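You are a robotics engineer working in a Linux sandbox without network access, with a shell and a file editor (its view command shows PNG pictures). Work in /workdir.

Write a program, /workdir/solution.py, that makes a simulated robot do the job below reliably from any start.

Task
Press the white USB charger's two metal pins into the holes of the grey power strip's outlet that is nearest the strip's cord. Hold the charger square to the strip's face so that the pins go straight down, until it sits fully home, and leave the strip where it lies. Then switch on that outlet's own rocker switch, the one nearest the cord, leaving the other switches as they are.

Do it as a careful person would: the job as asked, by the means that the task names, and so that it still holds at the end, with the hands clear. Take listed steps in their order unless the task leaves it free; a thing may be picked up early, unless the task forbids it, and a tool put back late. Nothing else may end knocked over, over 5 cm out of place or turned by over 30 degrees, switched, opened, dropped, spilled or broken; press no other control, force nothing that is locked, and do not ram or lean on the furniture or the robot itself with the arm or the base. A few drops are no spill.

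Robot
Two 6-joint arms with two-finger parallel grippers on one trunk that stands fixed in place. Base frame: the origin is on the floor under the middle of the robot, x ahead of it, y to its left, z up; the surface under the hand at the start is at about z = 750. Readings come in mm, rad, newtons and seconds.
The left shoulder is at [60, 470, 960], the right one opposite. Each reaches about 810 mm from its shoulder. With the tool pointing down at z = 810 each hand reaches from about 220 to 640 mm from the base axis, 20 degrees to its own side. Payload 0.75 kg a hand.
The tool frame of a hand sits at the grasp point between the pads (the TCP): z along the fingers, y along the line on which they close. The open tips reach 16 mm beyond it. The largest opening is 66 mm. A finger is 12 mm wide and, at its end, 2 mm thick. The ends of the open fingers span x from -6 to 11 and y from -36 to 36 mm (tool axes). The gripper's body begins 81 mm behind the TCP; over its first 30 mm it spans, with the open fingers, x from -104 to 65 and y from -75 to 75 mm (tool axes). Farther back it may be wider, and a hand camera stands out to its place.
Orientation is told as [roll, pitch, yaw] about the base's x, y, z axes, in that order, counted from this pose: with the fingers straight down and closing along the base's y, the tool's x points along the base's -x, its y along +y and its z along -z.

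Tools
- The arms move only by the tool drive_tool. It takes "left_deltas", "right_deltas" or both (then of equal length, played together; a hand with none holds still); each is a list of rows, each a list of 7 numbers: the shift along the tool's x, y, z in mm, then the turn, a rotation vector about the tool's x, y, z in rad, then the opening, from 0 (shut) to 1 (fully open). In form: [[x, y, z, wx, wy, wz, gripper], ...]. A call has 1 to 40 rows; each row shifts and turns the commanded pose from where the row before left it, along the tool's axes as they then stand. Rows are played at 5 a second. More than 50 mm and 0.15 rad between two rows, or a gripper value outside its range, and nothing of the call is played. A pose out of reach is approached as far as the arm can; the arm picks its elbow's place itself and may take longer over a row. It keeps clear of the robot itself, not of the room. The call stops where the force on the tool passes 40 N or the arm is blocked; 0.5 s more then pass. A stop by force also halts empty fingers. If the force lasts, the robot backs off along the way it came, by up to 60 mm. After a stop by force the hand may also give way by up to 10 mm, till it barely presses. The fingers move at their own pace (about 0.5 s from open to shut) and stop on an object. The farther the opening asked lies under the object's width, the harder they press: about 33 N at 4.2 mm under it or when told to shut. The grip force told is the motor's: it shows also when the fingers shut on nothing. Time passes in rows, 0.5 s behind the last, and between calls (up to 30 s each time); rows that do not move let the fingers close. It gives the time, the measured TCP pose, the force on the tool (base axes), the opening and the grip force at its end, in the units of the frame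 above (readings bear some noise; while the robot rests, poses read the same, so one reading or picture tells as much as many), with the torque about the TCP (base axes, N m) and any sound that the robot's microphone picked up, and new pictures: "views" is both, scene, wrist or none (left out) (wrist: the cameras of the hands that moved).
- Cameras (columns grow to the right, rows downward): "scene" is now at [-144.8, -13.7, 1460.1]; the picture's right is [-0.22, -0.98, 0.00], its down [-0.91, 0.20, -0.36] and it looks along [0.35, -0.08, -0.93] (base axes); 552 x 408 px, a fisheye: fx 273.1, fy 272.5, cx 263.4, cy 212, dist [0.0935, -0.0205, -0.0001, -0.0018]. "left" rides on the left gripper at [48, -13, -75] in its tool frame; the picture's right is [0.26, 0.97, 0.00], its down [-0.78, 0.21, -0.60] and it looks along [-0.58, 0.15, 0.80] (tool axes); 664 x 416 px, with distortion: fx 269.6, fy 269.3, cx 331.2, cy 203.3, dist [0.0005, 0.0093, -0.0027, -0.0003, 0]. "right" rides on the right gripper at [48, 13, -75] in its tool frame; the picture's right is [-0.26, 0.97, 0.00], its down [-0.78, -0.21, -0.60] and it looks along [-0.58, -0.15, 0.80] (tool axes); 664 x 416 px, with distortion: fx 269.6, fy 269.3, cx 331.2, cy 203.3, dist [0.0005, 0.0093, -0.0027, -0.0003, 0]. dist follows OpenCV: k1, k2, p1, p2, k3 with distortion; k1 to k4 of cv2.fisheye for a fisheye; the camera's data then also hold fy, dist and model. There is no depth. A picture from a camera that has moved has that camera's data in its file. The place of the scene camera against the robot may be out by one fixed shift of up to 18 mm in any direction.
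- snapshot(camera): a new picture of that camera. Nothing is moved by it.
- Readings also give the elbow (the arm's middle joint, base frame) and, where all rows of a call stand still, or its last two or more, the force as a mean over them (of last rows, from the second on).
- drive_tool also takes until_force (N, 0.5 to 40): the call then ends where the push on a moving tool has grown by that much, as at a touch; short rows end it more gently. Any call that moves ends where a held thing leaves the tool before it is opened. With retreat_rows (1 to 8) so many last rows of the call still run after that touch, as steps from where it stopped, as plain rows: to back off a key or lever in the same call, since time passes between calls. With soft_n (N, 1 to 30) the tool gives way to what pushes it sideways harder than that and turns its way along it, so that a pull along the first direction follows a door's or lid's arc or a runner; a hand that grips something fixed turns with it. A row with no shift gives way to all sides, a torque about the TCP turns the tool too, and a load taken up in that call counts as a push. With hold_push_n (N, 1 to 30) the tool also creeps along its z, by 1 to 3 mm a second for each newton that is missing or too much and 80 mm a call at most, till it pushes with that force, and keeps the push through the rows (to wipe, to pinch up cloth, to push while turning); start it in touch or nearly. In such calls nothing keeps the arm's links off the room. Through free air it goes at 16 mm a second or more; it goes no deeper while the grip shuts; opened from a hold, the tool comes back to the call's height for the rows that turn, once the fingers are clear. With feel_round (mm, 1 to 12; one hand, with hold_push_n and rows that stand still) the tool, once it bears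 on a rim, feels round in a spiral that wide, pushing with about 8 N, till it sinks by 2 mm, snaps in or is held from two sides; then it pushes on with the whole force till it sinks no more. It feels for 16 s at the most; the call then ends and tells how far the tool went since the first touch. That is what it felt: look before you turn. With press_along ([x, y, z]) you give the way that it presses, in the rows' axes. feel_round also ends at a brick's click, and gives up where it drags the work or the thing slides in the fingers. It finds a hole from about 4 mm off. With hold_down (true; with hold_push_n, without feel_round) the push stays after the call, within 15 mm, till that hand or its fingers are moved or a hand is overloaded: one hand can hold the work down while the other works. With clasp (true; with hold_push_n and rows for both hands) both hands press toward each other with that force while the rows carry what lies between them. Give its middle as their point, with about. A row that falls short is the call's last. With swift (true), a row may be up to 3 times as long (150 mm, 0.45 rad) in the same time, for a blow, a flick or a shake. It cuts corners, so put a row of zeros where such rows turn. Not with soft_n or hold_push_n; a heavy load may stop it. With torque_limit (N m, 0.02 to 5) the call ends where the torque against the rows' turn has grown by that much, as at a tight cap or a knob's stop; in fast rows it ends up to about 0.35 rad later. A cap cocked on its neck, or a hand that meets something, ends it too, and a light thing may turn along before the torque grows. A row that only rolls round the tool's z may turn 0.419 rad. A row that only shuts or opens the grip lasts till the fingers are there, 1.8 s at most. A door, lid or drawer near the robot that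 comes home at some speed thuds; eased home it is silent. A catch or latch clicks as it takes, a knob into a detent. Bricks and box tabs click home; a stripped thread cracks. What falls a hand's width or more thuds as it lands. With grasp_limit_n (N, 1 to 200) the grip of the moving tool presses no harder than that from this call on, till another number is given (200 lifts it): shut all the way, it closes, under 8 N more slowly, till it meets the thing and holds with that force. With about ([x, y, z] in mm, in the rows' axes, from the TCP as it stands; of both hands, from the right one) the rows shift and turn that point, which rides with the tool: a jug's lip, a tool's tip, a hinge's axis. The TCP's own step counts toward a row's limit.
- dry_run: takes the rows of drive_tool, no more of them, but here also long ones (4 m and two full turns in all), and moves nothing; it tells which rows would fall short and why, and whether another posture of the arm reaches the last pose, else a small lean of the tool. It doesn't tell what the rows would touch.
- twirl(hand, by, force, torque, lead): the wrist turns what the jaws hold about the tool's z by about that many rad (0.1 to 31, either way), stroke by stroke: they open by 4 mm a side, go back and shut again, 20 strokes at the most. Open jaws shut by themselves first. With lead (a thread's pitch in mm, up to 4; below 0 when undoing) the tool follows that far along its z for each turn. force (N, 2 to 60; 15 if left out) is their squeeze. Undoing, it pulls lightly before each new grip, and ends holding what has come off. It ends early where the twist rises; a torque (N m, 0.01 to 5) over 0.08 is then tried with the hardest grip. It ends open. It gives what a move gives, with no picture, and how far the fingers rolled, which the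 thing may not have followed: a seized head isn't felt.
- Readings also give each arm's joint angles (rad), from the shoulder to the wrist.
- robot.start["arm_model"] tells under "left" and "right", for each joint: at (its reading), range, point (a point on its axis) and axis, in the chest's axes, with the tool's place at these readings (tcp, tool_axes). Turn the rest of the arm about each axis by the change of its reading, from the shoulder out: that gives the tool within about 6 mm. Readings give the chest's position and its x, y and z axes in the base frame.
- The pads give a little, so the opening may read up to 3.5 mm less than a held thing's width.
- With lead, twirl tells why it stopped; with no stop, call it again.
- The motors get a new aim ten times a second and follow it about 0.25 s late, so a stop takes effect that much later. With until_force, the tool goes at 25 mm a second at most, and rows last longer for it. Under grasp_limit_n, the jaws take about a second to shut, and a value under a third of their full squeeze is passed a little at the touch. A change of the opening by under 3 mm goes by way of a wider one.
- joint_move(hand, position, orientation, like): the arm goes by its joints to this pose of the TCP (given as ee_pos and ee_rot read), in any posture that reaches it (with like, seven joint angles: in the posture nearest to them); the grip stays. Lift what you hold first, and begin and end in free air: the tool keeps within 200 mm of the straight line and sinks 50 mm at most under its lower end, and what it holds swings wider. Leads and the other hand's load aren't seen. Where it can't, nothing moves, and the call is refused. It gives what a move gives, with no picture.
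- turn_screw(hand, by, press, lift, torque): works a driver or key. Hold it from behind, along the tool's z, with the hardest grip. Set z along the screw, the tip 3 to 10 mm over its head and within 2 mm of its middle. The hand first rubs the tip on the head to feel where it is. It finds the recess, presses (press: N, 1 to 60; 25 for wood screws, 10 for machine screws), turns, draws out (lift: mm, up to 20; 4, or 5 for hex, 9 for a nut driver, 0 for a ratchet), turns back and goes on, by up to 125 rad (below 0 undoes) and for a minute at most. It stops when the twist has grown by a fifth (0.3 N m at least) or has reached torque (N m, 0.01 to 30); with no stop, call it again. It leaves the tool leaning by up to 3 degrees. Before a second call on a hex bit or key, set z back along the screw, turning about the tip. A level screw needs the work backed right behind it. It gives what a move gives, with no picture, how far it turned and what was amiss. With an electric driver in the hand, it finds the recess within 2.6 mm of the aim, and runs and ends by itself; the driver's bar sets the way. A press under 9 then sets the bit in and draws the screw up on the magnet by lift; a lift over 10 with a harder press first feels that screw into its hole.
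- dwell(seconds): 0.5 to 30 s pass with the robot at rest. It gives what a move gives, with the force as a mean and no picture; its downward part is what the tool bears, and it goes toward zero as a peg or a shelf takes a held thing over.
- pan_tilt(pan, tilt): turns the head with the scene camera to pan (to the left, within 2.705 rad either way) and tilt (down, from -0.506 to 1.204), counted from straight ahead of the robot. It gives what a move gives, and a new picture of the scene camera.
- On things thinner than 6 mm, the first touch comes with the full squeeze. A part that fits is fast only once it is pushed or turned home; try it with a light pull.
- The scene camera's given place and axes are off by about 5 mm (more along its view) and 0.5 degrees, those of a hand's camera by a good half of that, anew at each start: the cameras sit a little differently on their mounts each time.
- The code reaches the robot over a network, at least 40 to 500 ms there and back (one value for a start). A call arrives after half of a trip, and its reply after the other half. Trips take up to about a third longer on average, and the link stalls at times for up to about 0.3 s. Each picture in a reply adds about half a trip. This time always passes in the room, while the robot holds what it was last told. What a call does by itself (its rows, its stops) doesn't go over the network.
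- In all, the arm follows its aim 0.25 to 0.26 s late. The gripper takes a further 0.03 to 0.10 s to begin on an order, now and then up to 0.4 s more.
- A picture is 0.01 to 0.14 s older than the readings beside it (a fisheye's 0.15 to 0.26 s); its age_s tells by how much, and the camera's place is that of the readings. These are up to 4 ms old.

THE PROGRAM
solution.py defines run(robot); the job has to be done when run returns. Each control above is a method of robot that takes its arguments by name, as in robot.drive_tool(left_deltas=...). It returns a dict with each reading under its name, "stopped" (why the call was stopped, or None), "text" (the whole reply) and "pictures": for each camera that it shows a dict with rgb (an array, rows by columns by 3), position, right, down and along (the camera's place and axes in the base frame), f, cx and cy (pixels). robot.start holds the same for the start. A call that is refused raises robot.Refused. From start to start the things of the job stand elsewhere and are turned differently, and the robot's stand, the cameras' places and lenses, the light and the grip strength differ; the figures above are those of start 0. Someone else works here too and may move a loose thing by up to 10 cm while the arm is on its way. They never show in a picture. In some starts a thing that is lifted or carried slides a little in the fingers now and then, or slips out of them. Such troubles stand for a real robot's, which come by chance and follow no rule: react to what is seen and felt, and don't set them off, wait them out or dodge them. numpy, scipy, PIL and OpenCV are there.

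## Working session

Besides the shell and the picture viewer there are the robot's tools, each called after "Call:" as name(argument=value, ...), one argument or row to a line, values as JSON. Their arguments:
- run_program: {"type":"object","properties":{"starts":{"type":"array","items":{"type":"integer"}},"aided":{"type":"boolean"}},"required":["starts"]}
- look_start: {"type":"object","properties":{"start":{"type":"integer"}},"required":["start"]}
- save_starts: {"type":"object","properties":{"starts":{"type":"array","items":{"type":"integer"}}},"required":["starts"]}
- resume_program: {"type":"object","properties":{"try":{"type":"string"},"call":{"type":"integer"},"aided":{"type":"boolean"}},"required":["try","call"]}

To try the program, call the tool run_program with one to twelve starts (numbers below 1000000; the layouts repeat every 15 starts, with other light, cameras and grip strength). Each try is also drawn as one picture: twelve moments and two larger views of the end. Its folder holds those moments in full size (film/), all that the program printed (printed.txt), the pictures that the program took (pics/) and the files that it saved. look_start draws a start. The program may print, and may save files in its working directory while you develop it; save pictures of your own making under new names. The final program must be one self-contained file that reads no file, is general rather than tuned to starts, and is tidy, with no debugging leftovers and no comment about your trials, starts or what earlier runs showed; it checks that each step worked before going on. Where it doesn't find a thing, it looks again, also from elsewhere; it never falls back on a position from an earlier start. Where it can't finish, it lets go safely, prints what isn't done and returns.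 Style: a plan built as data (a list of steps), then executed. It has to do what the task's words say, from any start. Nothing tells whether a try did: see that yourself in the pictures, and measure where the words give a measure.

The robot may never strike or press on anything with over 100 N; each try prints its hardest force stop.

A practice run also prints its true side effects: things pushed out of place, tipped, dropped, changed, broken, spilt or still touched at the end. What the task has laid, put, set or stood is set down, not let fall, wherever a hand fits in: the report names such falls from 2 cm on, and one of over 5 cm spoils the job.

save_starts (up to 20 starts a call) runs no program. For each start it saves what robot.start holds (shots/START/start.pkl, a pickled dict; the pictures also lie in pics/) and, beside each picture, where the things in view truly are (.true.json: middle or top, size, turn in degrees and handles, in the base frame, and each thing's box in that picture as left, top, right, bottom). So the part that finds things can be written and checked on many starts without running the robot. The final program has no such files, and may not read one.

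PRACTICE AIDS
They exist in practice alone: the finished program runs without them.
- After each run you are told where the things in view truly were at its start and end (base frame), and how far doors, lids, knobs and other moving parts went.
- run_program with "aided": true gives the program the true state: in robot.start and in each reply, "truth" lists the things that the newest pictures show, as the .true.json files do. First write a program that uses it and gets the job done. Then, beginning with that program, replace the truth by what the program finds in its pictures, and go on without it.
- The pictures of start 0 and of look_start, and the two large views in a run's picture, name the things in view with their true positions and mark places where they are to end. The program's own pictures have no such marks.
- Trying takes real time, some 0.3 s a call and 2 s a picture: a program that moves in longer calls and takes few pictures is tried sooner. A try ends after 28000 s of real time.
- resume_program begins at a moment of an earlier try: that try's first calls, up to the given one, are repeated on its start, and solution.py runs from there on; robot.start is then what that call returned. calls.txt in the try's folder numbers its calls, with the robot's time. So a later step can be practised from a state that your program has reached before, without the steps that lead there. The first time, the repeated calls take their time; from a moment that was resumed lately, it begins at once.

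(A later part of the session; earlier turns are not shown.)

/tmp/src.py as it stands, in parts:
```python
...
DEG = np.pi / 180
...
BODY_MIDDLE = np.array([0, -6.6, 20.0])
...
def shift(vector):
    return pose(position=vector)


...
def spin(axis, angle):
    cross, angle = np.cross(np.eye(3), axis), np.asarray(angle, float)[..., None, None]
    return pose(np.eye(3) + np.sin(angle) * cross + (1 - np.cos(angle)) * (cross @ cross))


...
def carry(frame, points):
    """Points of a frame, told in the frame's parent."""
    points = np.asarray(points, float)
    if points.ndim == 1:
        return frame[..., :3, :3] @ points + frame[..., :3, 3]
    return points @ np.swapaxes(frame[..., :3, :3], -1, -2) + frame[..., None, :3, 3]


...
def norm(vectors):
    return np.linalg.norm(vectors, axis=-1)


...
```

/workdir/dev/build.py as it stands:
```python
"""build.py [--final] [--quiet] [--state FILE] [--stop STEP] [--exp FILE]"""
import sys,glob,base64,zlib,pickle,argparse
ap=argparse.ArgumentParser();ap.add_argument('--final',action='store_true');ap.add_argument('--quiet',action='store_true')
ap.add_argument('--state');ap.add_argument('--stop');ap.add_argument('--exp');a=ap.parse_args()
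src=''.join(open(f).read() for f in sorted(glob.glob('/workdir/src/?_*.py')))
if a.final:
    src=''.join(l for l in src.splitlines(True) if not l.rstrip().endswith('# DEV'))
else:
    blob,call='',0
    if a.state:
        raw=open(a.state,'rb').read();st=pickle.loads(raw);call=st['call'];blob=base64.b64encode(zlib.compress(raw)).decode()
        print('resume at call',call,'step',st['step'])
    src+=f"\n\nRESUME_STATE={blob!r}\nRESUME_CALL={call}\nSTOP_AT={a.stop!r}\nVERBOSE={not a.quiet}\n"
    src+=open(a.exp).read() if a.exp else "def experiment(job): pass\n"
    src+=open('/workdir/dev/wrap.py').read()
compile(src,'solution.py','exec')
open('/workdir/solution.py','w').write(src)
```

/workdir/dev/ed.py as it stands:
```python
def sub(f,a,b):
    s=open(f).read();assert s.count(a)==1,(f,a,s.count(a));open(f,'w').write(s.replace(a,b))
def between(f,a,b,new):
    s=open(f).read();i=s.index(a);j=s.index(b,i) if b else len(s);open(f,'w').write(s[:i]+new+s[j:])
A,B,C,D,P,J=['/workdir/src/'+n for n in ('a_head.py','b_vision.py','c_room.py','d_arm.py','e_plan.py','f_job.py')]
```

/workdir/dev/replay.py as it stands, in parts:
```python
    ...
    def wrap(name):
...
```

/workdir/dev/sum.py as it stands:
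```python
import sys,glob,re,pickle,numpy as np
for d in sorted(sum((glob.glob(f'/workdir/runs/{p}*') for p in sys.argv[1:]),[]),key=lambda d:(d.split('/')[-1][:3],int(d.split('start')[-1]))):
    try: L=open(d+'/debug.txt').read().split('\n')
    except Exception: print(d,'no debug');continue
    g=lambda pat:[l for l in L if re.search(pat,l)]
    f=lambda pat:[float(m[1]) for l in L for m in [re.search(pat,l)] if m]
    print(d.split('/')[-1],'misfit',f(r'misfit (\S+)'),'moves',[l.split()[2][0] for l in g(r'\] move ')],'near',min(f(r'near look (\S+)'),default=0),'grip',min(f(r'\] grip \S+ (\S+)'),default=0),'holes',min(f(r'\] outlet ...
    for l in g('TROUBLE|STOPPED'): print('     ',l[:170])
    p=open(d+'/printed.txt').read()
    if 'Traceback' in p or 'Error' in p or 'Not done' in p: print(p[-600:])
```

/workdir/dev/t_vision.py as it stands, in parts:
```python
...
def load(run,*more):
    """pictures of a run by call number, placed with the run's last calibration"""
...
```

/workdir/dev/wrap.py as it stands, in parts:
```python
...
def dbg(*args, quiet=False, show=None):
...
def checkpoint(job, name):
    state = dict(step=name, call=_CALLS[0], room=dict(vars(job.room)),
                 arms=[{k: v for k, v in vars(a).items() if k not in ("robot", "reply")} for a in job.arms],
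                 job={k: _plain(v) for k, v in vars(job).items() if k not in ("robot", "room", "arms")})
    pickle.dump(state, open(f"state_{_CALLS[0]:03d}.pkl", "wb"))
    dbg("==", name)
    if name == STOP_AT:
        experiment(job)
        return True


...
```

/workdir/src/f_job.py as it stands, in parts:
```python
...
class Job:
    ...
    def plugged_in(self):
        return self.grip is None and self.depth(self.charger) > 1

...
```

View /workdir/runs/016_start54/film.png

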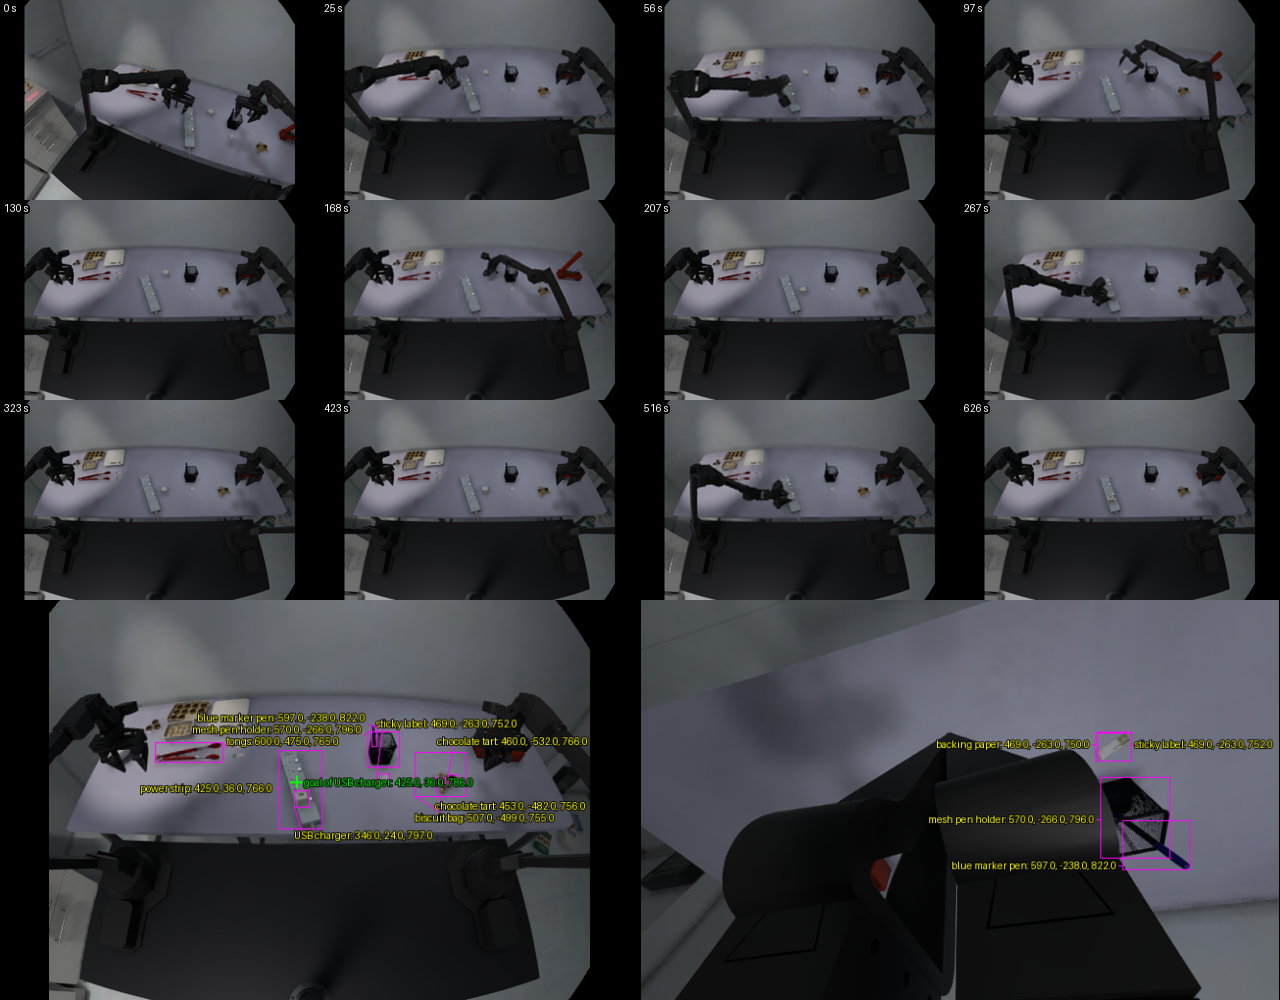

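```bash
cd /workdir; cat dev/t10.py; cat > dev/t30.py <<'EOF'
import sys,glob,pickle,numpy as np
for d in sorted(glob.glob('/workdir/runs/'+sys.argv[1]+'*')):
    try: L=pickle.load(open(d+'/log.pkl','rb'))
    except Exception: continue
    last={};out=[];shut=False
    for c,n,kw,r in L:
        if min(r['left_finger_gap'],r['right_finger_gap'])<45: shut=True
        for t in r.get('truth') or []:
            name=t.get('name') or t.get('thing')
            p=np.array(t.get('middle') or t.get('top'),float)
            if name in ('USB charger','power strip','mesh pen holder','tongs'):
                if name in last and np.linalg.norm(p-last[name][1])>6 and not (name=='USB charger' and last[name][2]!=False):
                    out.append((name,last[name][0],c,(p-last[name][1]).round()))
                elif name=='USB charger' and name in last and np.linalg.norm(p-last[name][1])>6 and not shut:
                    out.append((name,last[name][0],c,(p-last[name][1]).round()))
                last[name]=(c,p,shut)
        if min(r['left_finger_gap'],r['right_finger_gap'])>45 and 'USB charger' in last and last['USB charger'][0]==c: shut=False
    print(d.split('/')[-1],out)
EOF
python3 dev/t30.py 01 | cut -c1-260
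```

```text
import pickle,glob,sys,numpy as np
for d in sorted(sum((glob.glob(f'/workdir/runs/{p}*') for p in sys.argv[1:]),[])):
    L=pickle.load(open(d+'/log.pkl','rb'))
    last={};out=[]
    for n,name,kw,r in L:
        for t in r.get('truth') or []:
            k=t['name']
            if not ('harger' in k or k=='power strip'): continue
            c=np.array(t.get('centre',t.get('top',[0,0,0])),float)
            if k in last and np.linalg.norm(c-last[k][1])>4 and len([o for o in out if k in o])<1:
                out.append(f"{k}: call {last[k][0]}->{n} {last[k][1]} -> {c}")
            last[k]=(n,c)
    print(d.split('/')[-1],out)
print(sorted({t['name'] for n,name,kw,r in L for t in r.get('truth') or []}))
010_start3 []
011_start0 []
011_start3 []
011_start7 []
012_start16 []
012_start17 []
012_start19 []
012_start20 []
012_start21 []
012_start23 []
012_start24 []
012_start25 []
012_start26 []
012_start27 []
012_start28 []
012_start29 []
013_start16 []
013_start17 []
013_start26 []
014_start30 []
014_start31 []
014_start33 []
014_start34 []
014_start35 []
014_start37 []
014_start40 []
014_start44 []
015_start32 []
015_start36 []
015_start38 []
015_start39 []
015_start41 []
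015_start42 []
015_start43 []
015_start44 []
016_start45 []
016_start46 []
016_start47 []
016_start48 []
016_start49 []
016_start50 []
016_start51 []
016_start52 []
016_start53 []
016_start54 []
016_start55 []
016_start56 []
```

```bash
cd /workdir; sed -i "s/t.get('middle') or t.get('top')/t.get('centre',t.get('top',[0,0,0]))/" dev/t30.py; python3 dev/t30.py 01 | cut -c1-260 | grep -v '\[\]$'; python3 - <<'EOF'
import pickle
L=pickle.load(open('/workdir/runs/016_start49/log.pkl','rb'))
print(L[0][3]['truth'][:3])
EOF
python3 dev/t10.py 016 | cut -c1-200
```

```text
012_start17 [('power strip', 167, 168, array([1., 8., 0.])), ('power strip', 176, 177, array([41., -1., -4.]))]
012_start19 [('power strip', 188, 189, array([29., 23., -5.]))]
012_start26 [('power strip', 122, 123, array([-3., 16.,  4.])), ('power strip', 131, 132, array([-141.,  -16.,  -10.])), ('power strip', 140, 141, array([-1., -6.,  0.]))]
014_start37 [('power strip', 96, 97, array([-3.,  3.,  8.])), ('power strip', 99, 100, array([ 0.,  0., 20.])), ('power strip', 100, 101, array([ 13.,  -9., -29.]))]
[{'name': 'USB charger', 'centre': [500.0, -36.0, 769.0], 'size': [38.0, 32.0, 53.0], 'yaw': 6.0, 'tilt': 90, 'foot_top_z': [750.0, 788.0]}, {'name': 'power strip', 'centre': [428.0, 98.0, 766.0], 'size': [64.0, 312.0, 33.0], 'yaw': 73.0, 'tilt': 0, 'foot_top_z': [750.0, 783.0]}, {'name': 'fifth outlet switch', 'centre': [347.0, 104.0, 784.0], 'moves': 'turns', 'axis': [0.29, 0.96, 0.0], 'pivot': [347.0, 104.0, 783.0], 'now': -11.0, 'shut_open': [-11.0, 11.0]}]
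016_start45 ['USB charger: call 61->62 [539. -43. 769.] -> [536. -47. 787.]']
016_start46 ['USB charger: call 59->60 [ 363. -121.  769.] -> [ 364. -122.  793.]']
016_start47 ['USB charger: call 57->58 [377. -33. 769.] -> [377. -32. 796.]']
016_start48 ['USB charger: call 58->59 [510. -94. 769.] -> [508. -95. 786.]']
016_start49 ['USB charger: call 61->62 [500. -36. 769.] -> [499. -37. 791.]']
016_start50 ['USB charger: call 57->58 [ 403. -117.  769.] -> [ 402. -118.  793.]']
016_start51 ['USB charger: call 55->56 [329. -20. 769.] -> [329. -20. 795.]']
016_start52 ['USB charger: call 64->65 [369. -25. 769.] -> [370. -24. 793.]']
016_start53 ['USB charger: call 55->56 [ 346. -150.  769.] -> [ 347. -150.  793.]']
016_start54 ['USB charger: call 59->60 [606. -91. 769.] -> [603. -90. 793.]']
016_start55 ['USB charger: call 56->57 [ 479. -128.  769.] -> [ 479. -129.  795.]']
016_start56 ['USB charger: call 56->57 [ 359. -136.  769.] -> [ 359. -136.  792.]']
['USB charger', 'backing paper', 'biscuit bag', 'blue marker cap', 'blue marker pen', 'chocolate tart', 'fifth outlet switch', 'first outlet switch', 'mesh pen holder', 'mix label', 'pillow biscuit', 
```

```bash
cd /workdir; cat > dev/t31.py <<'EOF'
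import sys,glob,pickle,numpy as np
for d in sorted(glob.glob('/workdir/runs/'+sys.argv[1]+'*')):
    try: L=pickle.load(open(d+'/log.pkl','rb'))
    except Exception: continue
    seen={}
    for c,n,kw,r in L:
        for t in r.get('truth') or []:
            if any(w in t['name'] for w in ('switch','harger','strip','biscuit','tart','backing')): continue
            p=np.array(t.get('centre',t.get('top',[0,0,0])),float)
            seen.setdefault(t['name'],[]).append(p)
    out=[(k,np.ptp(v,axis=0).round()) for k,v in seen.items() if np.ptp(v,axis=0).max()>4]
    if out: print(d.split('/')[-1],out)
EOF
python3 dev/t31.py 01 | cut -c1-260; python3 dev/t10.py 014 015 | cut -c1-130
```

```text
014_start30 ['USB charger: call 62->63 [538. -43. 769.] -> [541. -43. 781.]']
014_start31 ['USB charger: call 60->61 [ 362. -120.  769.] -> [ 363. -120.  787.]']
014_start33 ['USB charger: call 58->59 [510. -93. 769.] -> [508. -94. 792.]']
014_start34 ['USB charger: call 56->57 [501. -35. 770.] -> [502. -33. 798.]']
014_start35 ['USB charger: call 55->56 [ 404. -116.  769.] -> [ 403. -117.  792.]']
014_start37 ['USB charger: call 62->63 [368. -26. 769.] -> [367. -24. 791.]', 'power strip: call 96->97 [382. 105. 767.] -> [379. 
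014_start40 ['USB charger: call 54->55 [ 479. -128.  769.] -> [ 479. -128.  795.]']
014_start44 ['USB charger: call 61->62 [536. -41. 769.] -> [535. -37. 790.]']
015_start32 ['USB charger: call 58->59 [378. -33. 769.] -> [377. -35. 790.]']
015_start36 ['USB charger: call 57->58 [327. -18. 770.] -> [326. -18. 793.]']
015_start38 ['USB charger: call 57->58 [ 346. -149.  769.] -> [ 346. -150.  793.]']
015_start39 ['USB charger: call 66->67 [607. -92. 769.] -> [608. -90. 799.]', 'power strip: call 230->231 [426.  37. 766.] -> [421
015_start41 ['USB charger: call 58->59 [ 359. -135.  769.] -> [ 359. -135.  786.]']
015_start42 ['USB charger: call 55->56 [498. -59. 769.] -> [497. -60. 793.]']
015_start43 ['USB charger: call 65->66 [346.   8. 769.] -> [346.  10. 790.]']
015_start44 ['USB charger: call 65->66 [535. -42. 769.] -> [533. -42. 793.]']
['USB charger', 'backing paper', 'biscuit bag', 'blue marker cap', 'blue marker pen', 'chocolate tart', 'fifth outlet switch', 'fi
```

```bash
cd /workdir; python3 - <<'EOF'
exec(open('/workdir/dev/ed.py').read())
sub('/workdir/dev/wrap.py','''    dbg("==", name)
''','''    dbg("==", name)
    globals().get("TAMPER", {}).pop(name, lambda job: None)(job)
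''')
EOF
cat > dev/exp_tamper.py <<'EOF'
def experiment(job): pass
def _moved(job, frame, middle, salt):
    rng = np.random.default_rng(int(abs(job.robot.start["left_ee_pos"][0]) * 10) + salt)
    a, r, t = rng.uniform(0, 6.28), rng.choice([12, 25, 43, 70, 95]), rng.uniform(-0.25, 0.25) * rng.integers(2)
    m = carry(frame, middle)
    dbg("TAMPER TROUBLE", r, a / DEG, t / DEG, quiet=True)
    return shift(m + (r * np.cos(a), r * np.sin(a), 0)) @ spin(Z, t) @ shift(-m)
def _charger(job):
    job.charger = job.room.charger = _moved(job, job.charger, BODY_MIDDLE, 1) @ job.charger
def _strip(salt):
    def act(job):
        move = _moved(job, job.room.strip, (80, -18, 0), salt)
        if job.grip is None and job.charger is not None and job.plugged_in():
            job.charger = job.room.charger = move @ job.charger
        job.room.strip = move @ job.room.strip
    return act
TAMPER = {"calibrate the arms": _strip(2), "lay the charger handy": _charger, "bring it to the outlet": _strip(3),
          "see that it sits fully home": _strip(4), "switch the outlet on": _strip(5)}
EOF
python3 dev/build.py --quiet --exp dev/exp_tamper.py
```

```text
(no output)
```

Call:
run_program(
  starts=[57,58,59,60,61,62],
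  aided=true,
)

```text
start 57: the program ran to its end; ended at 644 s after 283 calls; force stops 0; side effects: none; picture: runs/017_start57/film.png
truly, at the start (base frame, mm): USB charger middle [498.0, -59.0, 769.0], turned 9.0 degrees; power strip middle [416.0, 96.0, 766.0], turned 86.0 degrees; fifth outlet switch middle [335.0, 83.0, 784.0], turned to -11.0 degrees (shut -11.0, open 11.0); sealer outlet switch middle [379.0, 80.0, 784.0], turned to 11.0 degrees (shut -11.0, open 11.0); third outlet switch middle [421.0, 77.0, 784.0], turned to -11.0 degrees (shut -11.0, open 11.0); second outlet switch middle [465.0, 75.0, 784.0], turned to 11.0 degrees (shut -11.0, open 11.0); blue marker pen middle [547.0, -238.0, 822.0], turned -57.0 degrees; sticky label middle [419.0, -263.0, 752.0], turned -59.0 degrees; backing paper middle [419.0, -263.0, 750.0], turned -59.0 degrees; mesh pen holder middle [520.0, -266.0, 796.0], turned -86.0 degrees; mix label middle [535.0, 270.0, 750.0], turned -78.0 degrees; backing paper middle [535.0, 270.0, 750.0], turned -78.0 degrees; blue marker cap middle [547.0, -254.0, 768.0], turned -57.0 degrees; tart label middle [585.0, 285.0, 750.0], turned -98.0 degrees; backing paper middle [585.0, 285.0, 750.0], turned -98.0 degrees; kitchen scale tare button middle [693.0, 289.0, 769.0], slid to -0.0 (shut 0.0, open 2.0)
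truly, at the end (base frame, mm): USB charger middle [338.0, 113.0, 797.0], turned 86.0 degrees; power strip middle [416.0, 96.0, 766.0], turned 86.0 degrees; fifth outlet switch middle [336.0, 83.0, 784.0], turned to 11.0 degrees (shut -11.0, open 11.0); pillow biscuit middle [390.0, -484.0, 767.0], turned 23.0 degrees; pillow biscuit middle [359.0, -479.0, 755.0], turned -69.0 degrees; pillow biscuit middle [384.0, -506.0, 765.0], turned 32.0 degrees; pillow biscuit middle [377.0, -485.0, 755.0], turned 16.0 degrees; pillow biscuit middle [382.0, -500.0, 755.0], turned 27.0 degrees; chocolate tart middle [404.0, -482.0, 756.0], turned -72.0 degrees; pillow biscuit middle [384.0, -517.0, 755.0], turned -3.0 degrees; chocolate tart middle [410.0, -532.0, 766.0], turned -33.0 degrees; pillow biscuit middle [404.0, -510.0, 755.0], turned 20.0 degrees; pillow biscuit middle [399.0, -536.0, 755.0], turned -68.0 degrees; pillow biscuit middle [422.0, -505.0, 755.0], turned -2.0 degrees; pillow biscuit middle [394.0, -556.0, 755.0], turned -102.0 degrees; pillow biscuit middle [437.0, -496.0, 755.0], turned -52.0 degrees
truly, parts that move: fifth outlet switch turns from -11 (shut) to 11 (open) degrees: -11 at the start, -11 to 11 on the way, 11 at the end; sealer outlet switch turns from -11 (shut) to 11 (open) degrees: 11 at the start, 11 to 11 on the way, 11 at the end; third outlet switch turns from -11 (shut) to 11 (open) degrees: -11 at the start, -11 to -11 on the way, -11 at the end; second outlet switch turns from -11 (shut) to 11 (open) degrees: 11 at the start, 11 to 11 on the way, 11 at the end; kitchen scale tare button slides from 0 (shut) to 2 (open) mm: -0 at the start, -0 to -0 on the way, -0 at the end; first outlet switch turns from -11 (shut) to 11 (open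) degrees: 11 at the start, 11 to 11 on the way, 11 at the end; sealer arm turns from 0 (shut) to 70 (open) degrees: -0 at the start, -0 to -0 on the way, -0 at the end
lay the charger handy: the charger no longer lies where it was
steer the pins over the holes: the strip is not seen where it was
see that it sits fully home: the charger is not seen in the outlet
switch the outlet on: the strip is no longer where it was
calls 283 cpu 51

start 58: the program ran to its end; ended at 542 s after 246 calls; force stops 0; side effects: none; picture: runs/017_start58/film.png
truly, at the start (base frame, mm): USB charger middle [345.0, 8.0, 769.0], turned 112.0 degrees; power strip middle [498.0, 135.0, 766.0], turned 62.0 degrees; fifth outlet switch middle [419.0, 156.0, 784.0], turned to -11.0 degrees (shut -11.0, open 11.0); blue marker pen middle [547.0, -188.0, 822.0], turned -57.0 degrees; sticky label middle [419.0, -213.0, 752.0], turned -59.0 degrees; backing paper middle [419.0, -213.0, 750.0], turned -59.0 degrees; sealer outlet switch middle [458.0, 135.0, 784.0], turned to 11.0 degrees (shut -11.0, open 11.0); mesh pen holder middle [520.0, -216.0, 796.0], turned -86.0 degrees; blue marker cap middle [547.0, -204.0, 768.0], turned -57.0 degrees; first outlet switch middle [572.0, 76.0, 784.0], turned to 11.0 degrees (shut -11.0, open 11.0); mix label middle [535.0, 320.0, 750.0], turned -78.0 degrees; backing paper middle [535.0, 320.0, 750.0], turned -78.0 degrees; tart label middle [585.0, 335.0, 750.0], turned -98.0 degrees; backing paper middle [585.0, 335.0, 750.0], turned -98.0 degrees; pillow biscuit middle [390.0, -434.0, 767.0], turned 23.0 degrees; pillow biscuit middle [359.0, -429.0, 755.0], turned -69.0 degrees
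truly, at the end (base frame, mm): USB charger middle [434.0, 182.0, 796.0], turned 62.0 degrees; power strip middle [498.0, 134.0, 766.0], turned 62.0 degrees; fifth outlet switch middle [420.0, 155.0, 784.0], turned to 11.0 degrees (shut -11.0, open 11.0); pillow biscuit middle [384.0, -456.0, 765.0], turned 32.0 degrees; pillow biscuit middle [390.0, -434.0, 767.0], turned 23.0 degrees; pillow biscuit middle [359.0, -429.0, 755.0], turned -69.0 degrees; pillow biscuit middle [377.0, -435.0, 755.0], turned 16.0 degrees; pillow biscuit middle [382.0, -450.0, 755.0], turned 27.0 degrees; pillow biscuit middle [384.0, -467.0, 755.0], turned -3.0 degrees; chocolate tart middle [410.0, -482.0, 766.0], turned -33.0 degrees; chocolate tart middle [404.0, -432.0, 756.0], turned -72.0 degrees; pillow biscuit middle [404.0, -460.0, 755.0], turned 20.0 degrees; pillow biscuit middle [399.0, -486.0, 755.0], turned -68.0 degrees; pillow biscuit middle [394.0, -506.0, 755.0], turned -102.0 degrees; pillow biscuit middle [421.0, -455.0, 755.0], turned -2.0 degrees; pillow biscuit middle [434.0, -470.0, 755.0], turned -60.0 degrees
truly, parts that move: fifth outlet switch turns from -11 (shut) to 11 (open) degrees: -11 at the start, -11 to 11 on the way, 11 at the end; sealer outlet switch turns from -11 (shut) to 11 (open) degrees: 11 at the start, 11 to 11 on the way, 11 at the end; first outlet switch turns from -11 (shut) to 11 (open) degrees: 11 at the start, 11 to 11 on the way, 11 at the end; third outlet switch turns from -11 (shut) to 11 (open) degrees: -11 at the start, -11 to -11 on the way, -11 at the end; second outlet switch turns from -11 (shut) to 11 (open) degrees: 11 at the start, 11 to 11 on the way, 11 at the end; kitchen scale tare button slides from 0 (shut)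 to 2 (open) mm: -0 at the start, -0 to -0 on the way, -0 at the end; sealer arm turns from 0 (shut) to 70 (open) degrees: -0 at the start, -0 to -0 on the way, -0 at the end
take the charger: the charger no longer lies where it was
bring it to the outlet: the charger has slid too far in the fingers
see that it sits fully home: the charger is not seen in the outlet
switch the outlet on: the strip is no longer where it was
calls 246 cpu 33

start 59: the program ran to its end; ended at 754 s after 297 calls; force stops 0; side effects: none; picture: runs/017_start59/film.png
truly, at the start (base frame, mm): USB charger middle [536.0, -41.0, 769.0], turned -38.0 degrees; power strip middle [315.0, 94.0, 766.0], turned 142.0 degrees; sealer arm middle [572.0, -703.0, 920.0], turned to -0.0 degrees (shut 0.0, open 70.0); pillow biscuit middle [394.0, -506.0, 755.0], turned -102.0 degrees; chocolate tart middle [410.0, -482.0, 766.0], turned -33.0 degrees; pillow biscuit middle [399.0, -486.0, 755.0], turned -68.0 degrees; pillow biscuit middle [419.0, -489.0, 755.0], turned -11.0 degrees; bag sealer middle [570.0, -773.0, 789.0], turned -92.0 degrees; second outlet switch middle [360.0, 123.0, 784.0], turned to 11.0 degrees (shut -11.0, open 11.0); first outlet switch middle [386.0, 157.0, 784.0], turned to 11.0 degrees (shut -11.0, open 11.0); pillow biscuit middle [384.0, -467.0, 755.0], turned -3.0 degrees; third outlet switch middle [333.0, 88.0, 784.0], turned to -11.0 degrees (shut -11.0, open 11.0); pillow biscuit middle [384.0, -456.0, 765.0], turned 32.0 degrees; pillow biscuit middle [434.0, -470.0, 755.0], turned -60.0 degrees; pillow biscuit middle [404.0, -460.0, 755.0], turned 20.0 degrees; sealer outlet switch middle [307.0, 55.0, 784.0], turned to 11.0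 degrees (shut -11.0, open 11.0)
truly, at the end (base frame, mm): USB charger middle [247.0, 48.0, 796.0], turned -37.0 degrees; power strip middle [315.0, 94.0, 766.0], turned 142.0 degrees; fifth outlet switch middle [281.0, 21.0, 784.0], turned to 11.0 degrees (shut -11.0, open 11.0); pillow biscuit middle [384.0, -456.0, 765.0], turned 32.0 degrees; pillow biscuit middle [390.0, -434.0, 767.0], turned 23.0 degrees; pillow biscuit middle [359.0, -429.0, 755.0], turned -69.0 degrees; pillow biscuit middle [377.0, -435.0, 755.0], turned 16.0 degrees; pillow biscuit middle [382.0, -450.0, 755.0], turned 27.0 degrees; chocolate tart middle [410.0, -482.0, 766.0], turned -33.0 degrees; pillow biscuit middle [384.0, -467.0, 755.0], turned -3.0 degrees; chocolate tart middle [404.0, -432.0, 756.0], turned -72.0 degrees; pillow biscuit middle [404.0, -460.0, 755.0], turned 20.0 degrees; pillow biscuit middle [399.0, -486.0, 755.0], turned -68.0 degrees; pillow biscuit middle [394.0, -506.0, 755.0], turned -102.0 degrees; pillow biscuit middle [422.0, -455.0, 755.0], turned -2.0 degrees; pillow biscuit middle [434.0, -470.0, 755.0], turned -60.0 degrees
truly, parts that move: sealer arm turns from 0 (shut) to 70 (open) degrees: -0 at the start, -0 to -0 on the way, -0 at the end; second outlet switch turns from -11 (shut) to 11 (open) degrees: 11 at the start, 11 to 11 on the way, 11 at the end; first outlet switch turns from -11 (shut) to 11 (open) degrees: 11 at the start, 11 to 11 on the way, 11 at the end; third outlet switch turns from -11 (shut) to 11 (open) degrees: -11 at the start, -11 to -11 on the way, -11 at the end; sealer outlet switch turns from -11 (shut) to 11 (open) degrees: 11 at the start, 11 to 11 on the way, 11 at the end; sealer switch pin slides from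 0 (shut) to 5 (open) mm: -0 at the start, -0 to -0 on the way, -0 at the end; fifth outlet switch turns from -11 (shut) to 11 (open) degrees: -11 at the start, -11 to 11 on the way, 11 at the end; kitchen scale tare button slides from 0 (shut) to 2 (open) mm: -0 at the start, -0 to -0 on the way, -0 at the end
lay the charger handy: the charger no longer lies where it was
steer the pins over the holes: the strip is not seen where it was
see that it sits fully home: the charger is not seen in the outlet
switch the outlet on: the strip is no longer where it was
calls 297 cpu 58

start 60: the program ran to its end; ended at 1074 s after 475 calls; force stops 0; side effects: none; picture: runs/017_start60/film.png
truly, at the start (base frame, mm): USB charger middle [539.0, -43.0, 769.0], turned -163.0 degrees; power strip middle [368.0, 40.0, 766.0], turned 135.0 degrees; fifth outlet switch middle [325.0, -29.0, 784.0], turned to -11.0 degrees (shut -11.0, open 11.0); sealer outlet switch middle [356.0, 2.0, 784.0], turned to 11.0 degrees (shut -11.0, open 11.0); sticky label middle [469.0, -263.0, 752.0], turned -59.0 degrees; backing paper middle [469.0, -263.0, 750.0], turned -59.0 degrees; third outlet switch middle [386.0, 32.0, 784.0], turned to -11.0 degrees (shut -11.0, open 11.0); blue marker pen middle [597.0, -238.0, 822.0], turned -57.0 degrees; mesh pen holder middle [570.0, -266.0, 796.0], turned -86.0 degrees; second outlet switch middle [416.0, 63.0, 784.0], turned to 11.0 degrees (shut -11.0, open 11.0); blue marker cap middle [597.0, -254.0, 768.0], turned -57.0 degrees; first outlet switch middle [446.0, 94.0, 784.0], turned to 11.0 degrees (shut -11.0, open 11.0); pillow biscuit middle [409.0, -479.0, 755.0], turned -69.0 degrees; pillow biscuit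 middle [440.0, -484.0, 767.0], turned 23.0 degrees; pillow biscuit middle [427.0, -485.0, 755.0], turned 16.0 degrees; chocolate tart middle [453.0, -482.0, 756.0], turned -72.0 degrees
truly, at the end (base frame, mm): USB charger middle [320.0, 7.0, 797.0], turned 136.0 degrees; power strip middle [383.0, 54.0, 766.0], turned 135.0 degrees; fifth outlet switch middle [340.0, -14.0, 784.0], turned to 11.0 degrees (shut -11.0, open 11.0); pillow biscuit middle [409.0, -479.0, 755.0], turned -69.0 degrees; pillow biscuit middle [440.0, -484.0, 767.0], turned 23.0 degrees; pillow biscuit middle [434.0, -506.0, 765.0], turned 32.0 degrees; pillow biscuit middle [427.0, -485.0, 755.0], turned 16.0 degrees; pillow biscuit middle [432.0, -500.0, 755.0], turned 27.0 degrees; pillow biscuit middle [434.0, -517.0, 755.0], turned -3.0 degrees; chocolate tart middle [453.0, -482.0, 756.0], turned -72.0 degrees; chocolate tart middle [460.0, -532.0, 766.0], turned -33.0 degrees; pillow biscuit middle [454.0, -510.0, 755.0], turned 20.0 degrees; pillow biscuit middle [449.0, -536.0, 755.0], turned -68.0 degrees; pillow biscuit middle [443.0, -556.0, 755.0], turned -102.0 degrees; pillow biscuit middle [471.0, -505.0, 755.0], turned -2.0 degrees; pillow biscuit middle [487.0, -496.0, 755.0], turned -52.0 degrees
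truly, parts that move: fifth outlet switch turns from -11 (shut) to 11 (open) degrees: -11 at the start, -11 to 11 on the way, 11 at the end; sealer outlet switch turns from -11 (shut) to 11 (open) degrees: 11 at the start, 11 to 11 on the way, 11 at the end; third outlet switch turns from -11 (shut) to 11 (open) degrees: -11 at the start, -11 to -11 on the way, -11 at the end; second outlet switch turns from -11 (shut) to 11 (open) degrees: 11 at the start, 11 to 11 on the way, 11 at the end; first outlet switch turns from -11 (shut) to 11 (open) degrees: 11 at the start, 11 to 11 on the way, 11 at the end; kitchen scale tare button slides from 0 (shut) to 2 (open) mm: -0 at the start, -0 to -0 on the way, -0 at the end
take the charger: the charger no longer lies where it was
bring it to the outlet: the charger has slid too far in the fingers
steer the pins over the holes: the charger has slid too far in the fingers
steer the pins over the holes: the charger has slid too far in the fingers
bring it to the outlet: the charger has slid too far in the fingers
steer the pins over the holes: the charger has slid too far in the fingers
press the charger in: the left arm fell short: out of reach
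see that it sits fully home: the charger is not seen in the outlet
switch the outlet on: the strip is no longer where it was
calls 475 cpu 87

start 61: the program ran to its end; ended at 750 s after 324 calls; force stops 0; side effects: none; picture: runs/017_start61/film.png
truly, at the start (base frame, mm): USB charger middle [362.0, -120.0, 769.0], turned 85.0 degrees; power strip middle [416.0, -54.0, 766.0], turned 88.0 degrees; fifth outlet switch middle [337.0, -69.0, 784.0], turned to -11.0 degrees (shut -11.0, open 11.0); sealer outlet switch middle [380.0, -71.0, 784.0], turned to 11.0 degrees (shut -11.0, open 11.0); third outlet switch middle [423.0, -72.0, 784.0], turned to -11.0 degrees (shut -11.0, open 11.0); second outlet switch middle [466.0, -73.0, 784.0], turned to 11.0 degrees (shut -11.0, open 11.0); blue marker pen middle [547.0, -238.0, 822.0], turned -57.0 degrees; sticky label middle [419.0, -263.0, 752.0], turned -59.0 degrees; backing paper middle [419.0, -263.0, 750.0], turned -59.0 degrees; mesh pen holder middle [520.0, -266.0, 796.0], turned -86.0 degrees; blue marker cap middle [547.0, -254.0, 768.0], turned -57.0 degrees; mix label middle [535.0, 270.0, 750.0], turned -78.0 degrees; backing paper middle [535.0, 270.0, 750.0], turned -78.0 degrees; pillow biscuit middle [390.0, -484.0, 767.0], turned 23.0 degrees; pillow biscuit middle [359.0, -479.0, 755.0], turned -69.0 degrees; chocolate tart middle [404.0, -482.0, 756.0], turned -72.0 degrees
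truly, at the end (base frame, mm): USB charger middle [338.0, -39.0, 797.0], turned 88.0 degrees; power strip middle [416.0, -54.0, 766.0], turned 88.0 degrees; fifth outlet switch middle [337.0, -69.0, 784.0], turned to 11.0 degrees (shut -11.0, open 11.0); pillow biscuit middle [390.0, -484.0, 767.0], turned 23.0 degrees; pillow biscuit middle [359.0, -479.0, 755.0], turned -69.0 degrees; pillow biscuit middle [384.0, -506.0, 765.0], turned 32.0 degrees; pillow biscuit middle [377.0, -485.0, 755.0], turned 16.0 degrees; pillow biscuit middle [382.0, -500.0, 755.0], turned 27.0 degrees; pillow biscuit middle [384.0, -517.0, 755.0], turned -3.0 degrees; chocolate tart middle [404.0, -482.0, 756.0], turned -72.0 degrees; chocolate tart middle [410.0, -532.0, 766.0], turned -33.0 degrees; pillow biscuit middle [404.0, -510.0, 755.0], turned 20.0 degrees; pillow biscuit middle [399.0, -536.0, 755.0], turned -68.0 degrees; pillow biscuit middle [422.0, -505.0, 755.0], turned -2.0 degrees; pillow biscuit middle [394.0, -556.0, 755.0], turned -102.0 degrees; pillow biscuit middle [437.0, -496.0, 755.0], turned -52.0 degrees
truly, parts that move: fifth outlet switch turns from -11 (shut) to 11 (open) degrees: -11 at the start, -11 to 11 on the way, 11 at the end; sealer outlet switch turns from -11 (shut) to 11 (open) degrees: 11 at the start, 11 to 11 on the way, 11 at the end; third outlet switch turns from -11 (shut) to 11 (open) degrees: -11 at the start, -11 to -11 on the way, -11 at the end; second outlet switch turns from -11 (shut) to 11 (open) degrees: 11 at the start, 11 to 11 on the way, 11 at the end; first outlet switch turns from -11 (shut) to 11 (open) degrees: 11 at the start, 11 to 11 on the way, 11 at the end; sealer arm turns from 0 (shut) to 70 (open) degrees: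 -0 at the start, -0 to -0 on the way, -0 at the end; kitchen scale tare button slides from 0 (shut) to 2 (open) mm: -0 at the start, -0 to -0 on the way, -0 at the end
calibrate the arms: the views of the strip do not agree
lay the charger handy: the charger no longer lies where it was
steer the pins over the holes: the strip is not seen where it was
see that it sits fully home: the charger is not seen in the outlet
switch the outlet on: the strip is no longer where it was
calls 324 cpu 49

start 62: the program ran to its end; ended at 653 s after 274 calls; force stops 0; side effects: none; picture: runs/017_start62/film.png
truly, at the start (base frame, mm): USB charger middle [377.0, -33.0, 769.0], turned 38.0 degrees; power strip middle [460.0, 79.0, 766.0], turned 69.0 degrees; fifth outlet switch middle [380.0, 90.0, 784.0], turned to -11.0 degrees (shut -11.0, open 11.0); sealer outlet switch middle [420.0, 75.0, 784.0], turned to 11.0 degrees (shut -11.0, open 11.0); third outlet switch middle [460.0, 60.0, 784.0], turned to -11.0 degrees (shut -11.0, open 11.0); blue marker pen middle [547.0, -188.0, 822.0], turned -57.0 degrees; sticky label middle [419.0, -213.0, 752.0], turned -59.0 degrees; backing paper middle [419.0, -213.0, 750.0], turned -59.0 degrees; mesh pen holder middle [520.0, -216.0, 796.0], turned -86.0 degrees; mix label middle [535.0, 320.0, 750.0], turned -78.0 degrees; backing paper middle [535.0, 320.0, 750.0], turned -78.0 degrees; blue marker cap middle [547.0, -204.0, 768.0], turned -57.0 degrees; tart label middle [585.0, 335.0, 750.0], turned -98.0 degrees; backing paper middle [585.0, 335.0, 750.0], turned -98.0 degrees; pillow biscuit middle [390.0, -434.0, 767.0], turned 23.0 degrees; pillow biscuit middle [359.0, -429.0, 755.0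], turned -69.0 degrees
truly, at the end (base frame, mm): USB charger middle [391.0, 117.0, 797.0], turned 69.0 degrees; power strip middle [460.0, 78.0, 766.0], turned 69.0 degrees; fifth outlet switch middle [380.0, 89.0, 784.0], turned to 11.0 degrees (shut -11.0, open 11.0); pillow biscuit middle [384.0, -456.0, 765.0], turned 32.0 degrees; pillow biscuit middle [390.0, -434.0, 767.0], turned 23.0 degrees; pillow biscuit middle [359.0, -429.0, 755.0], turned -69.0 degrees; pillow biscuit middle [377.0, -435.0, 755.0], turned 16.0 degrees; pillow biscuit middle [382.0, -450.0, 755.0], turned 27.0 degrees; pillow biscuit middle [384.0, -467.0, 755.0], turned -3.0 degrees; chocolate tart middle [410.0, -482.0, 766.0], turned -33.0 degrees; chocolate tart middle [404.0, -432.0, 756.0], turned -72.0 degrees; pillow biscuit middle [399.0, -486.0, 755.0], turned -68.0 degrees; pillow biscuit middle [404.0, -460.0, 755.0], turned 20.0 degrees; pillow biscuit middle [394.0, -506.0, 755.0], turned -102.0 degrees; pillow biscuit middle [421.0, -455.0, 755.0], turned -2.0 degrees; pillow biscuit middle [434.0, -470.0, 755.0], turned -60.0 degrees
truly, parts that move: fifth outlet switch turns from -11 (shut) to 11 (open) degrees: -11 at the start, -11 to 11 on the way, 11 at the end; sealer outlet switch turns from -11 (shut) to 11 (open) degrees: 11 at the start, 11 to 11 on the way, 11 at the end; third outlet switch turns from -11 (shut) to 11 (open) degrees: -11 at the start, -11 to -11 on the way, -11 at the end; second outlet switch turns from -11 (shut) to 11 (open) degrees: 11 at the start, 11 to 11 on the way, 11 at the end; first outlet switch turns from -11 (shut) to 11 (open) degrees: 11 at the start, 11 to 11 on the way, 11 at the end; kitchen scale tare button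 slides from 0 (shut) to 2 (open) mm: -0 at the start, -0 to -0 on the way, -0 at the end
lay the charger handy: the charger no longer lies where it was
steer the pins over the holes: the strip is not seen where it was
see that it sits fully home: the charger is not seen in the outlet
switch the outlet on: the strip is no longer where it was
calls 274 cpu 51
```

```bash
cd /workdir; python3 dev/sum.py 017 | cut -c1-200 | grep -A14 start60; grep -E "\] (move|slid|==|charger|TROUBLE|STOPPED)" runs/017_start60/debug.txt | cut -c1-200
```

```text
017_start60 misfit [1.87] moves ['r', 'r', 'r', 'l', 'l', 'l', 'l', 'l'] near 0.1 grip 0.78 holes 8.0 looks 4 pokes 2 pre [0.96, 0.97] insp [('0.93', '0.02'), ('0.93', '0.04'), ('0.94', '0.41')]
      [9] TAMPER TROUBLE 43 241.37 8.28
      [48] TAMPER TROUBLE 43 296.08 11.87
      [54] TROUBLE the charger no longer lies where it was
      [83] TAMPER TROUBLE 95 355.52 0.00
      [83] TROUBLE the charger has slid too far in the fingers
      [155] TROUBLE the charger has slid too far in the fingers
      [199] TROUBLE the charger has slid too far in the fingers
      [240] TROUBLE the charger has slid too far in the fingers
      [281] STOPPED out of reach [0.97 0.36 2.07 0.85 0.   0.3 ] [332.82  67.54 837.77]
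      [284] TROUBLE the charger has slid too far in the fingers
      [359] STOPPED out of reach [ 1.26  0.59  1.99  0.92 -0.55 -0.54] [298.63  -0.1  807.5 ]
      [359] TROUBLE the left arm fell short: out of reach
      [365] STOPPED out of reach [ 0.95  0.32  2.07 -0.07 -0.04  0.37] [350.24  68.38 863.32]
      [366] STOPPED out of reach [ 0.93  0.29  2.08 -0.2  -0.02  0.49] [358.26  77.17 871.65]
[0] == find the strip
[9] == calibrate the arms
[41] == find the charger
[48] charger [534.03 -41.05 767.46] up [0.   1.   0.02] pins [ 0.95  0.3  -0.02] scene [536.03 -35.6  768.57]
[48] == lay the charger handy
[48] move right [ 0.66  0.37 -0.66] 58.00 0.60 None
[48] == take the charger
[54] TROUBLE the charger no longer lies where it was
[54] == find the strip
[62] == calibrate the arms
[62] == find the charger
[69] charger [534.01 -41.08 767.33] up [-0.    1.    0.01] pins [ 0.95  0.3  -0.01] scene [526.75 -39.28 768.57]
[69] == lay the charger handy
[69] move right [ 0.67  0.21 -0.72] 58.00 0.48 None
[69] == take the charger
[83] == bring it to the outlet
[83] slid 19.52 40.12 [ 12.33  92.58 -28.33] [inf inf]
[83] TROUBLE the charger has slid too far in the fingers
[83] == find the strip
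[104] == calibrate the arms
[104] == find the charger
[111] charger [542.85 -64.43 768.99] up [ 0.01 -0.02 -1.  ] pins [-0.02 -0.02  1.  ] scene [539.53 -66.88 768.57]
[111] == lay the charger handy
[111] move right [ 0.36  0.63 -0.69] 58.00 0.00 (array([300.  , 180.  , 768.56]), array([-0.26, -0.97, -0.  ]))
[140] charger [302.49 185.82 767.68] up [0.01 1.   0.01] pins [-0.27 -0.96 -0.01] scene [298.89 185.99 768.57]
[140] move left [-0.18 -0.61 -0.77] 58.00 0.38 None
[140] == take the charger
[150] == bring it to the outlet
[154] == steer the pins over the holes
[155] slid 16.19 32.36 [-15.    96.18 -25.49] [inf inf]
[155] TROUBLE the charger has slid too far in the fingers
[155] == find the strip
[177] == calibrate the arms
[177] == find the charger
[184] charger [301.48 170.55 767.74] up [0.01 1.   0.02] pins [-0.25 -0.97 -0.02] scene [300.85 169.68 768.57]
[184] == lay the charger handy
[184] move left [-0.16 -0.61 -0.78] 58.00 0.88 None
[184] == take the charger
[194] == bring it to the outlet
[198] == steer the pins over the holes
[199] slid 3.43 6.59 [-12.5   95.1   23.61] [inf inf]
[199] TROUBLE the charger has slid too far in the fingers
[199] == find the strip
[222] == calibrate the arms
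[222] == find the charger
[229] charger [303.56 167.63 767.81] up [0.01 1.   0.02] pins [-0.26 -0.96 -0.02] scene [304.1  164.52 768.57]
[229] == lay the charger handy
[229] move left [-0.17 -0.61 -0.78] 58.00 1.38 None
[229] == take the charger
[240] == bring it to the outlet
[240] slid 11.36 30.31 [-13.    93.82 -19.8 ] [inf inf]
[240] TROUBLE the charger has slid too far in the fingers
[240] == find the strip
[259] == calibrate the arms
[259] == find the charger
[266] charger [304.49 161.18 767.43] up [0.01 1.   0.02] pins [-0.19 -0.98 -0.02] scene [304.08 160.87 768.57]
[266] == lay the charger handy
[266] move left [-0.12 -0.55 -0.83] 58.00 1.19 None
[266] == take the charger
[278] == bring it to the outlet
[281] STOPPED out of reach [0.97 0.36 2.07 0.85 0.   0.3 ] [332.82  67.54 837.77]
[283] == steer the pins over the holes
[284] slid 6.78 11.21 [-11.58  97.67   9.31] [inf inf]
[284] TROUBLE the charger has slid too far in the fingers
[284] == find the strip
[306] == calibrate the arms
[306] == find the charger
[313] charger [304.11 151.82 767.61] up [0.01 1.   0.02] pins [-0.15 -0.99 -0.02] scene [300.05 148.26 768.57]
[313] == lay the charger handy
[313] move left [-0.1  -0.62 -0.78] 58.00 2.10 None
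[313] == take the charger
[327] == bring it to the outlet
[331] == steer the pins over the holes
[332] slid 2.64 5.43 [-13.7   93.14  28.11] [1.7 inf]
[337] slid 2.70 5.40 [-13.28  93.29  28.12] [1.71  inf]
[341] slid 2.56 5.67 [-14.    92.91  27.8 ] [1.84  inf]
[347] slid 2.55 5.53 [-14.02  92.88  28.03] [1.74  inf]
[347] == set the pins into the holes
[356] == press the charger in
[359] STOPPED out of reach [ 1.26  0.59  1.99  0.92 -0.55 -0.54] [298.63  -0.1  807.5 ]
[359] TROUBLE the left arm fell short: out of reach
[359] == find the strip
[365] STOPPED out of reach [ 0.95  0.32  2.07 -0.07 -0.04  0.37] [350.24  68.38 863.32]
[366] STOPPED out of reach [ 0.93  0.29  2.08 -0.2  -0.02  0.49] [358.26  77.17 871.65]
[367] STOPPED out of reach [ 0.92  0.27  2.08 -0.24  0.    0.53] [361.83  82.95 875.87]
[376] == calibrate the arms
[376] == find the charger
[383] charger [319.89  11.44 802.94] up [-0.01  0.    1.  ] pins [-0.01 -0.01 -1.  ] scene [340.62  15.58 768.57]
[383] == lay the charger handy
[383] == take the charger
[383] == bring it to the outlet
[383] == steer the pins over the holes
[383] == set the pins into the holes
[383] == press the charger in
[383] == see that it sits fully home
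[396] TROUBLE the charger is not seen in the outlet
[396] == find the strip
[403] == calibrate the arms
[403] == find the charger
[410] charger [320.34  11.23 801.88] up [-0. -0.  1.] pins [-0. -0. -1.] scene [340.8   15.83 768.57]
[410] == lay the charger handy
[410] == take the charger
[410] == bring it to the outlet
[410] == steer the pins over the holes
[410] == set the pins into the holes
[410] == press the charger in
[410] == see that it sits fully home
[413] == switch the outlet on
[422] TROUBLE the strip is no longer where it was
[422] == find the strip
[429] == calibrate the arms
[429] == find the charger
[436] charger [320.18  11.24 802.42] up [-0.01  0.    1.  ] pins [-0.01 -0.   -1.  ] scene [340.23  15.44 768.57]
[436] == lay the charger handy
[436] == take the charger
[436] == bring it to the outlet
[436] == steer the pins over the holes
[436] == set the pins into the holes
[436] == press the charger in
[436] == see that it sits fully home
[439] == switch the outlet on
[473] == withdraw the hands
```

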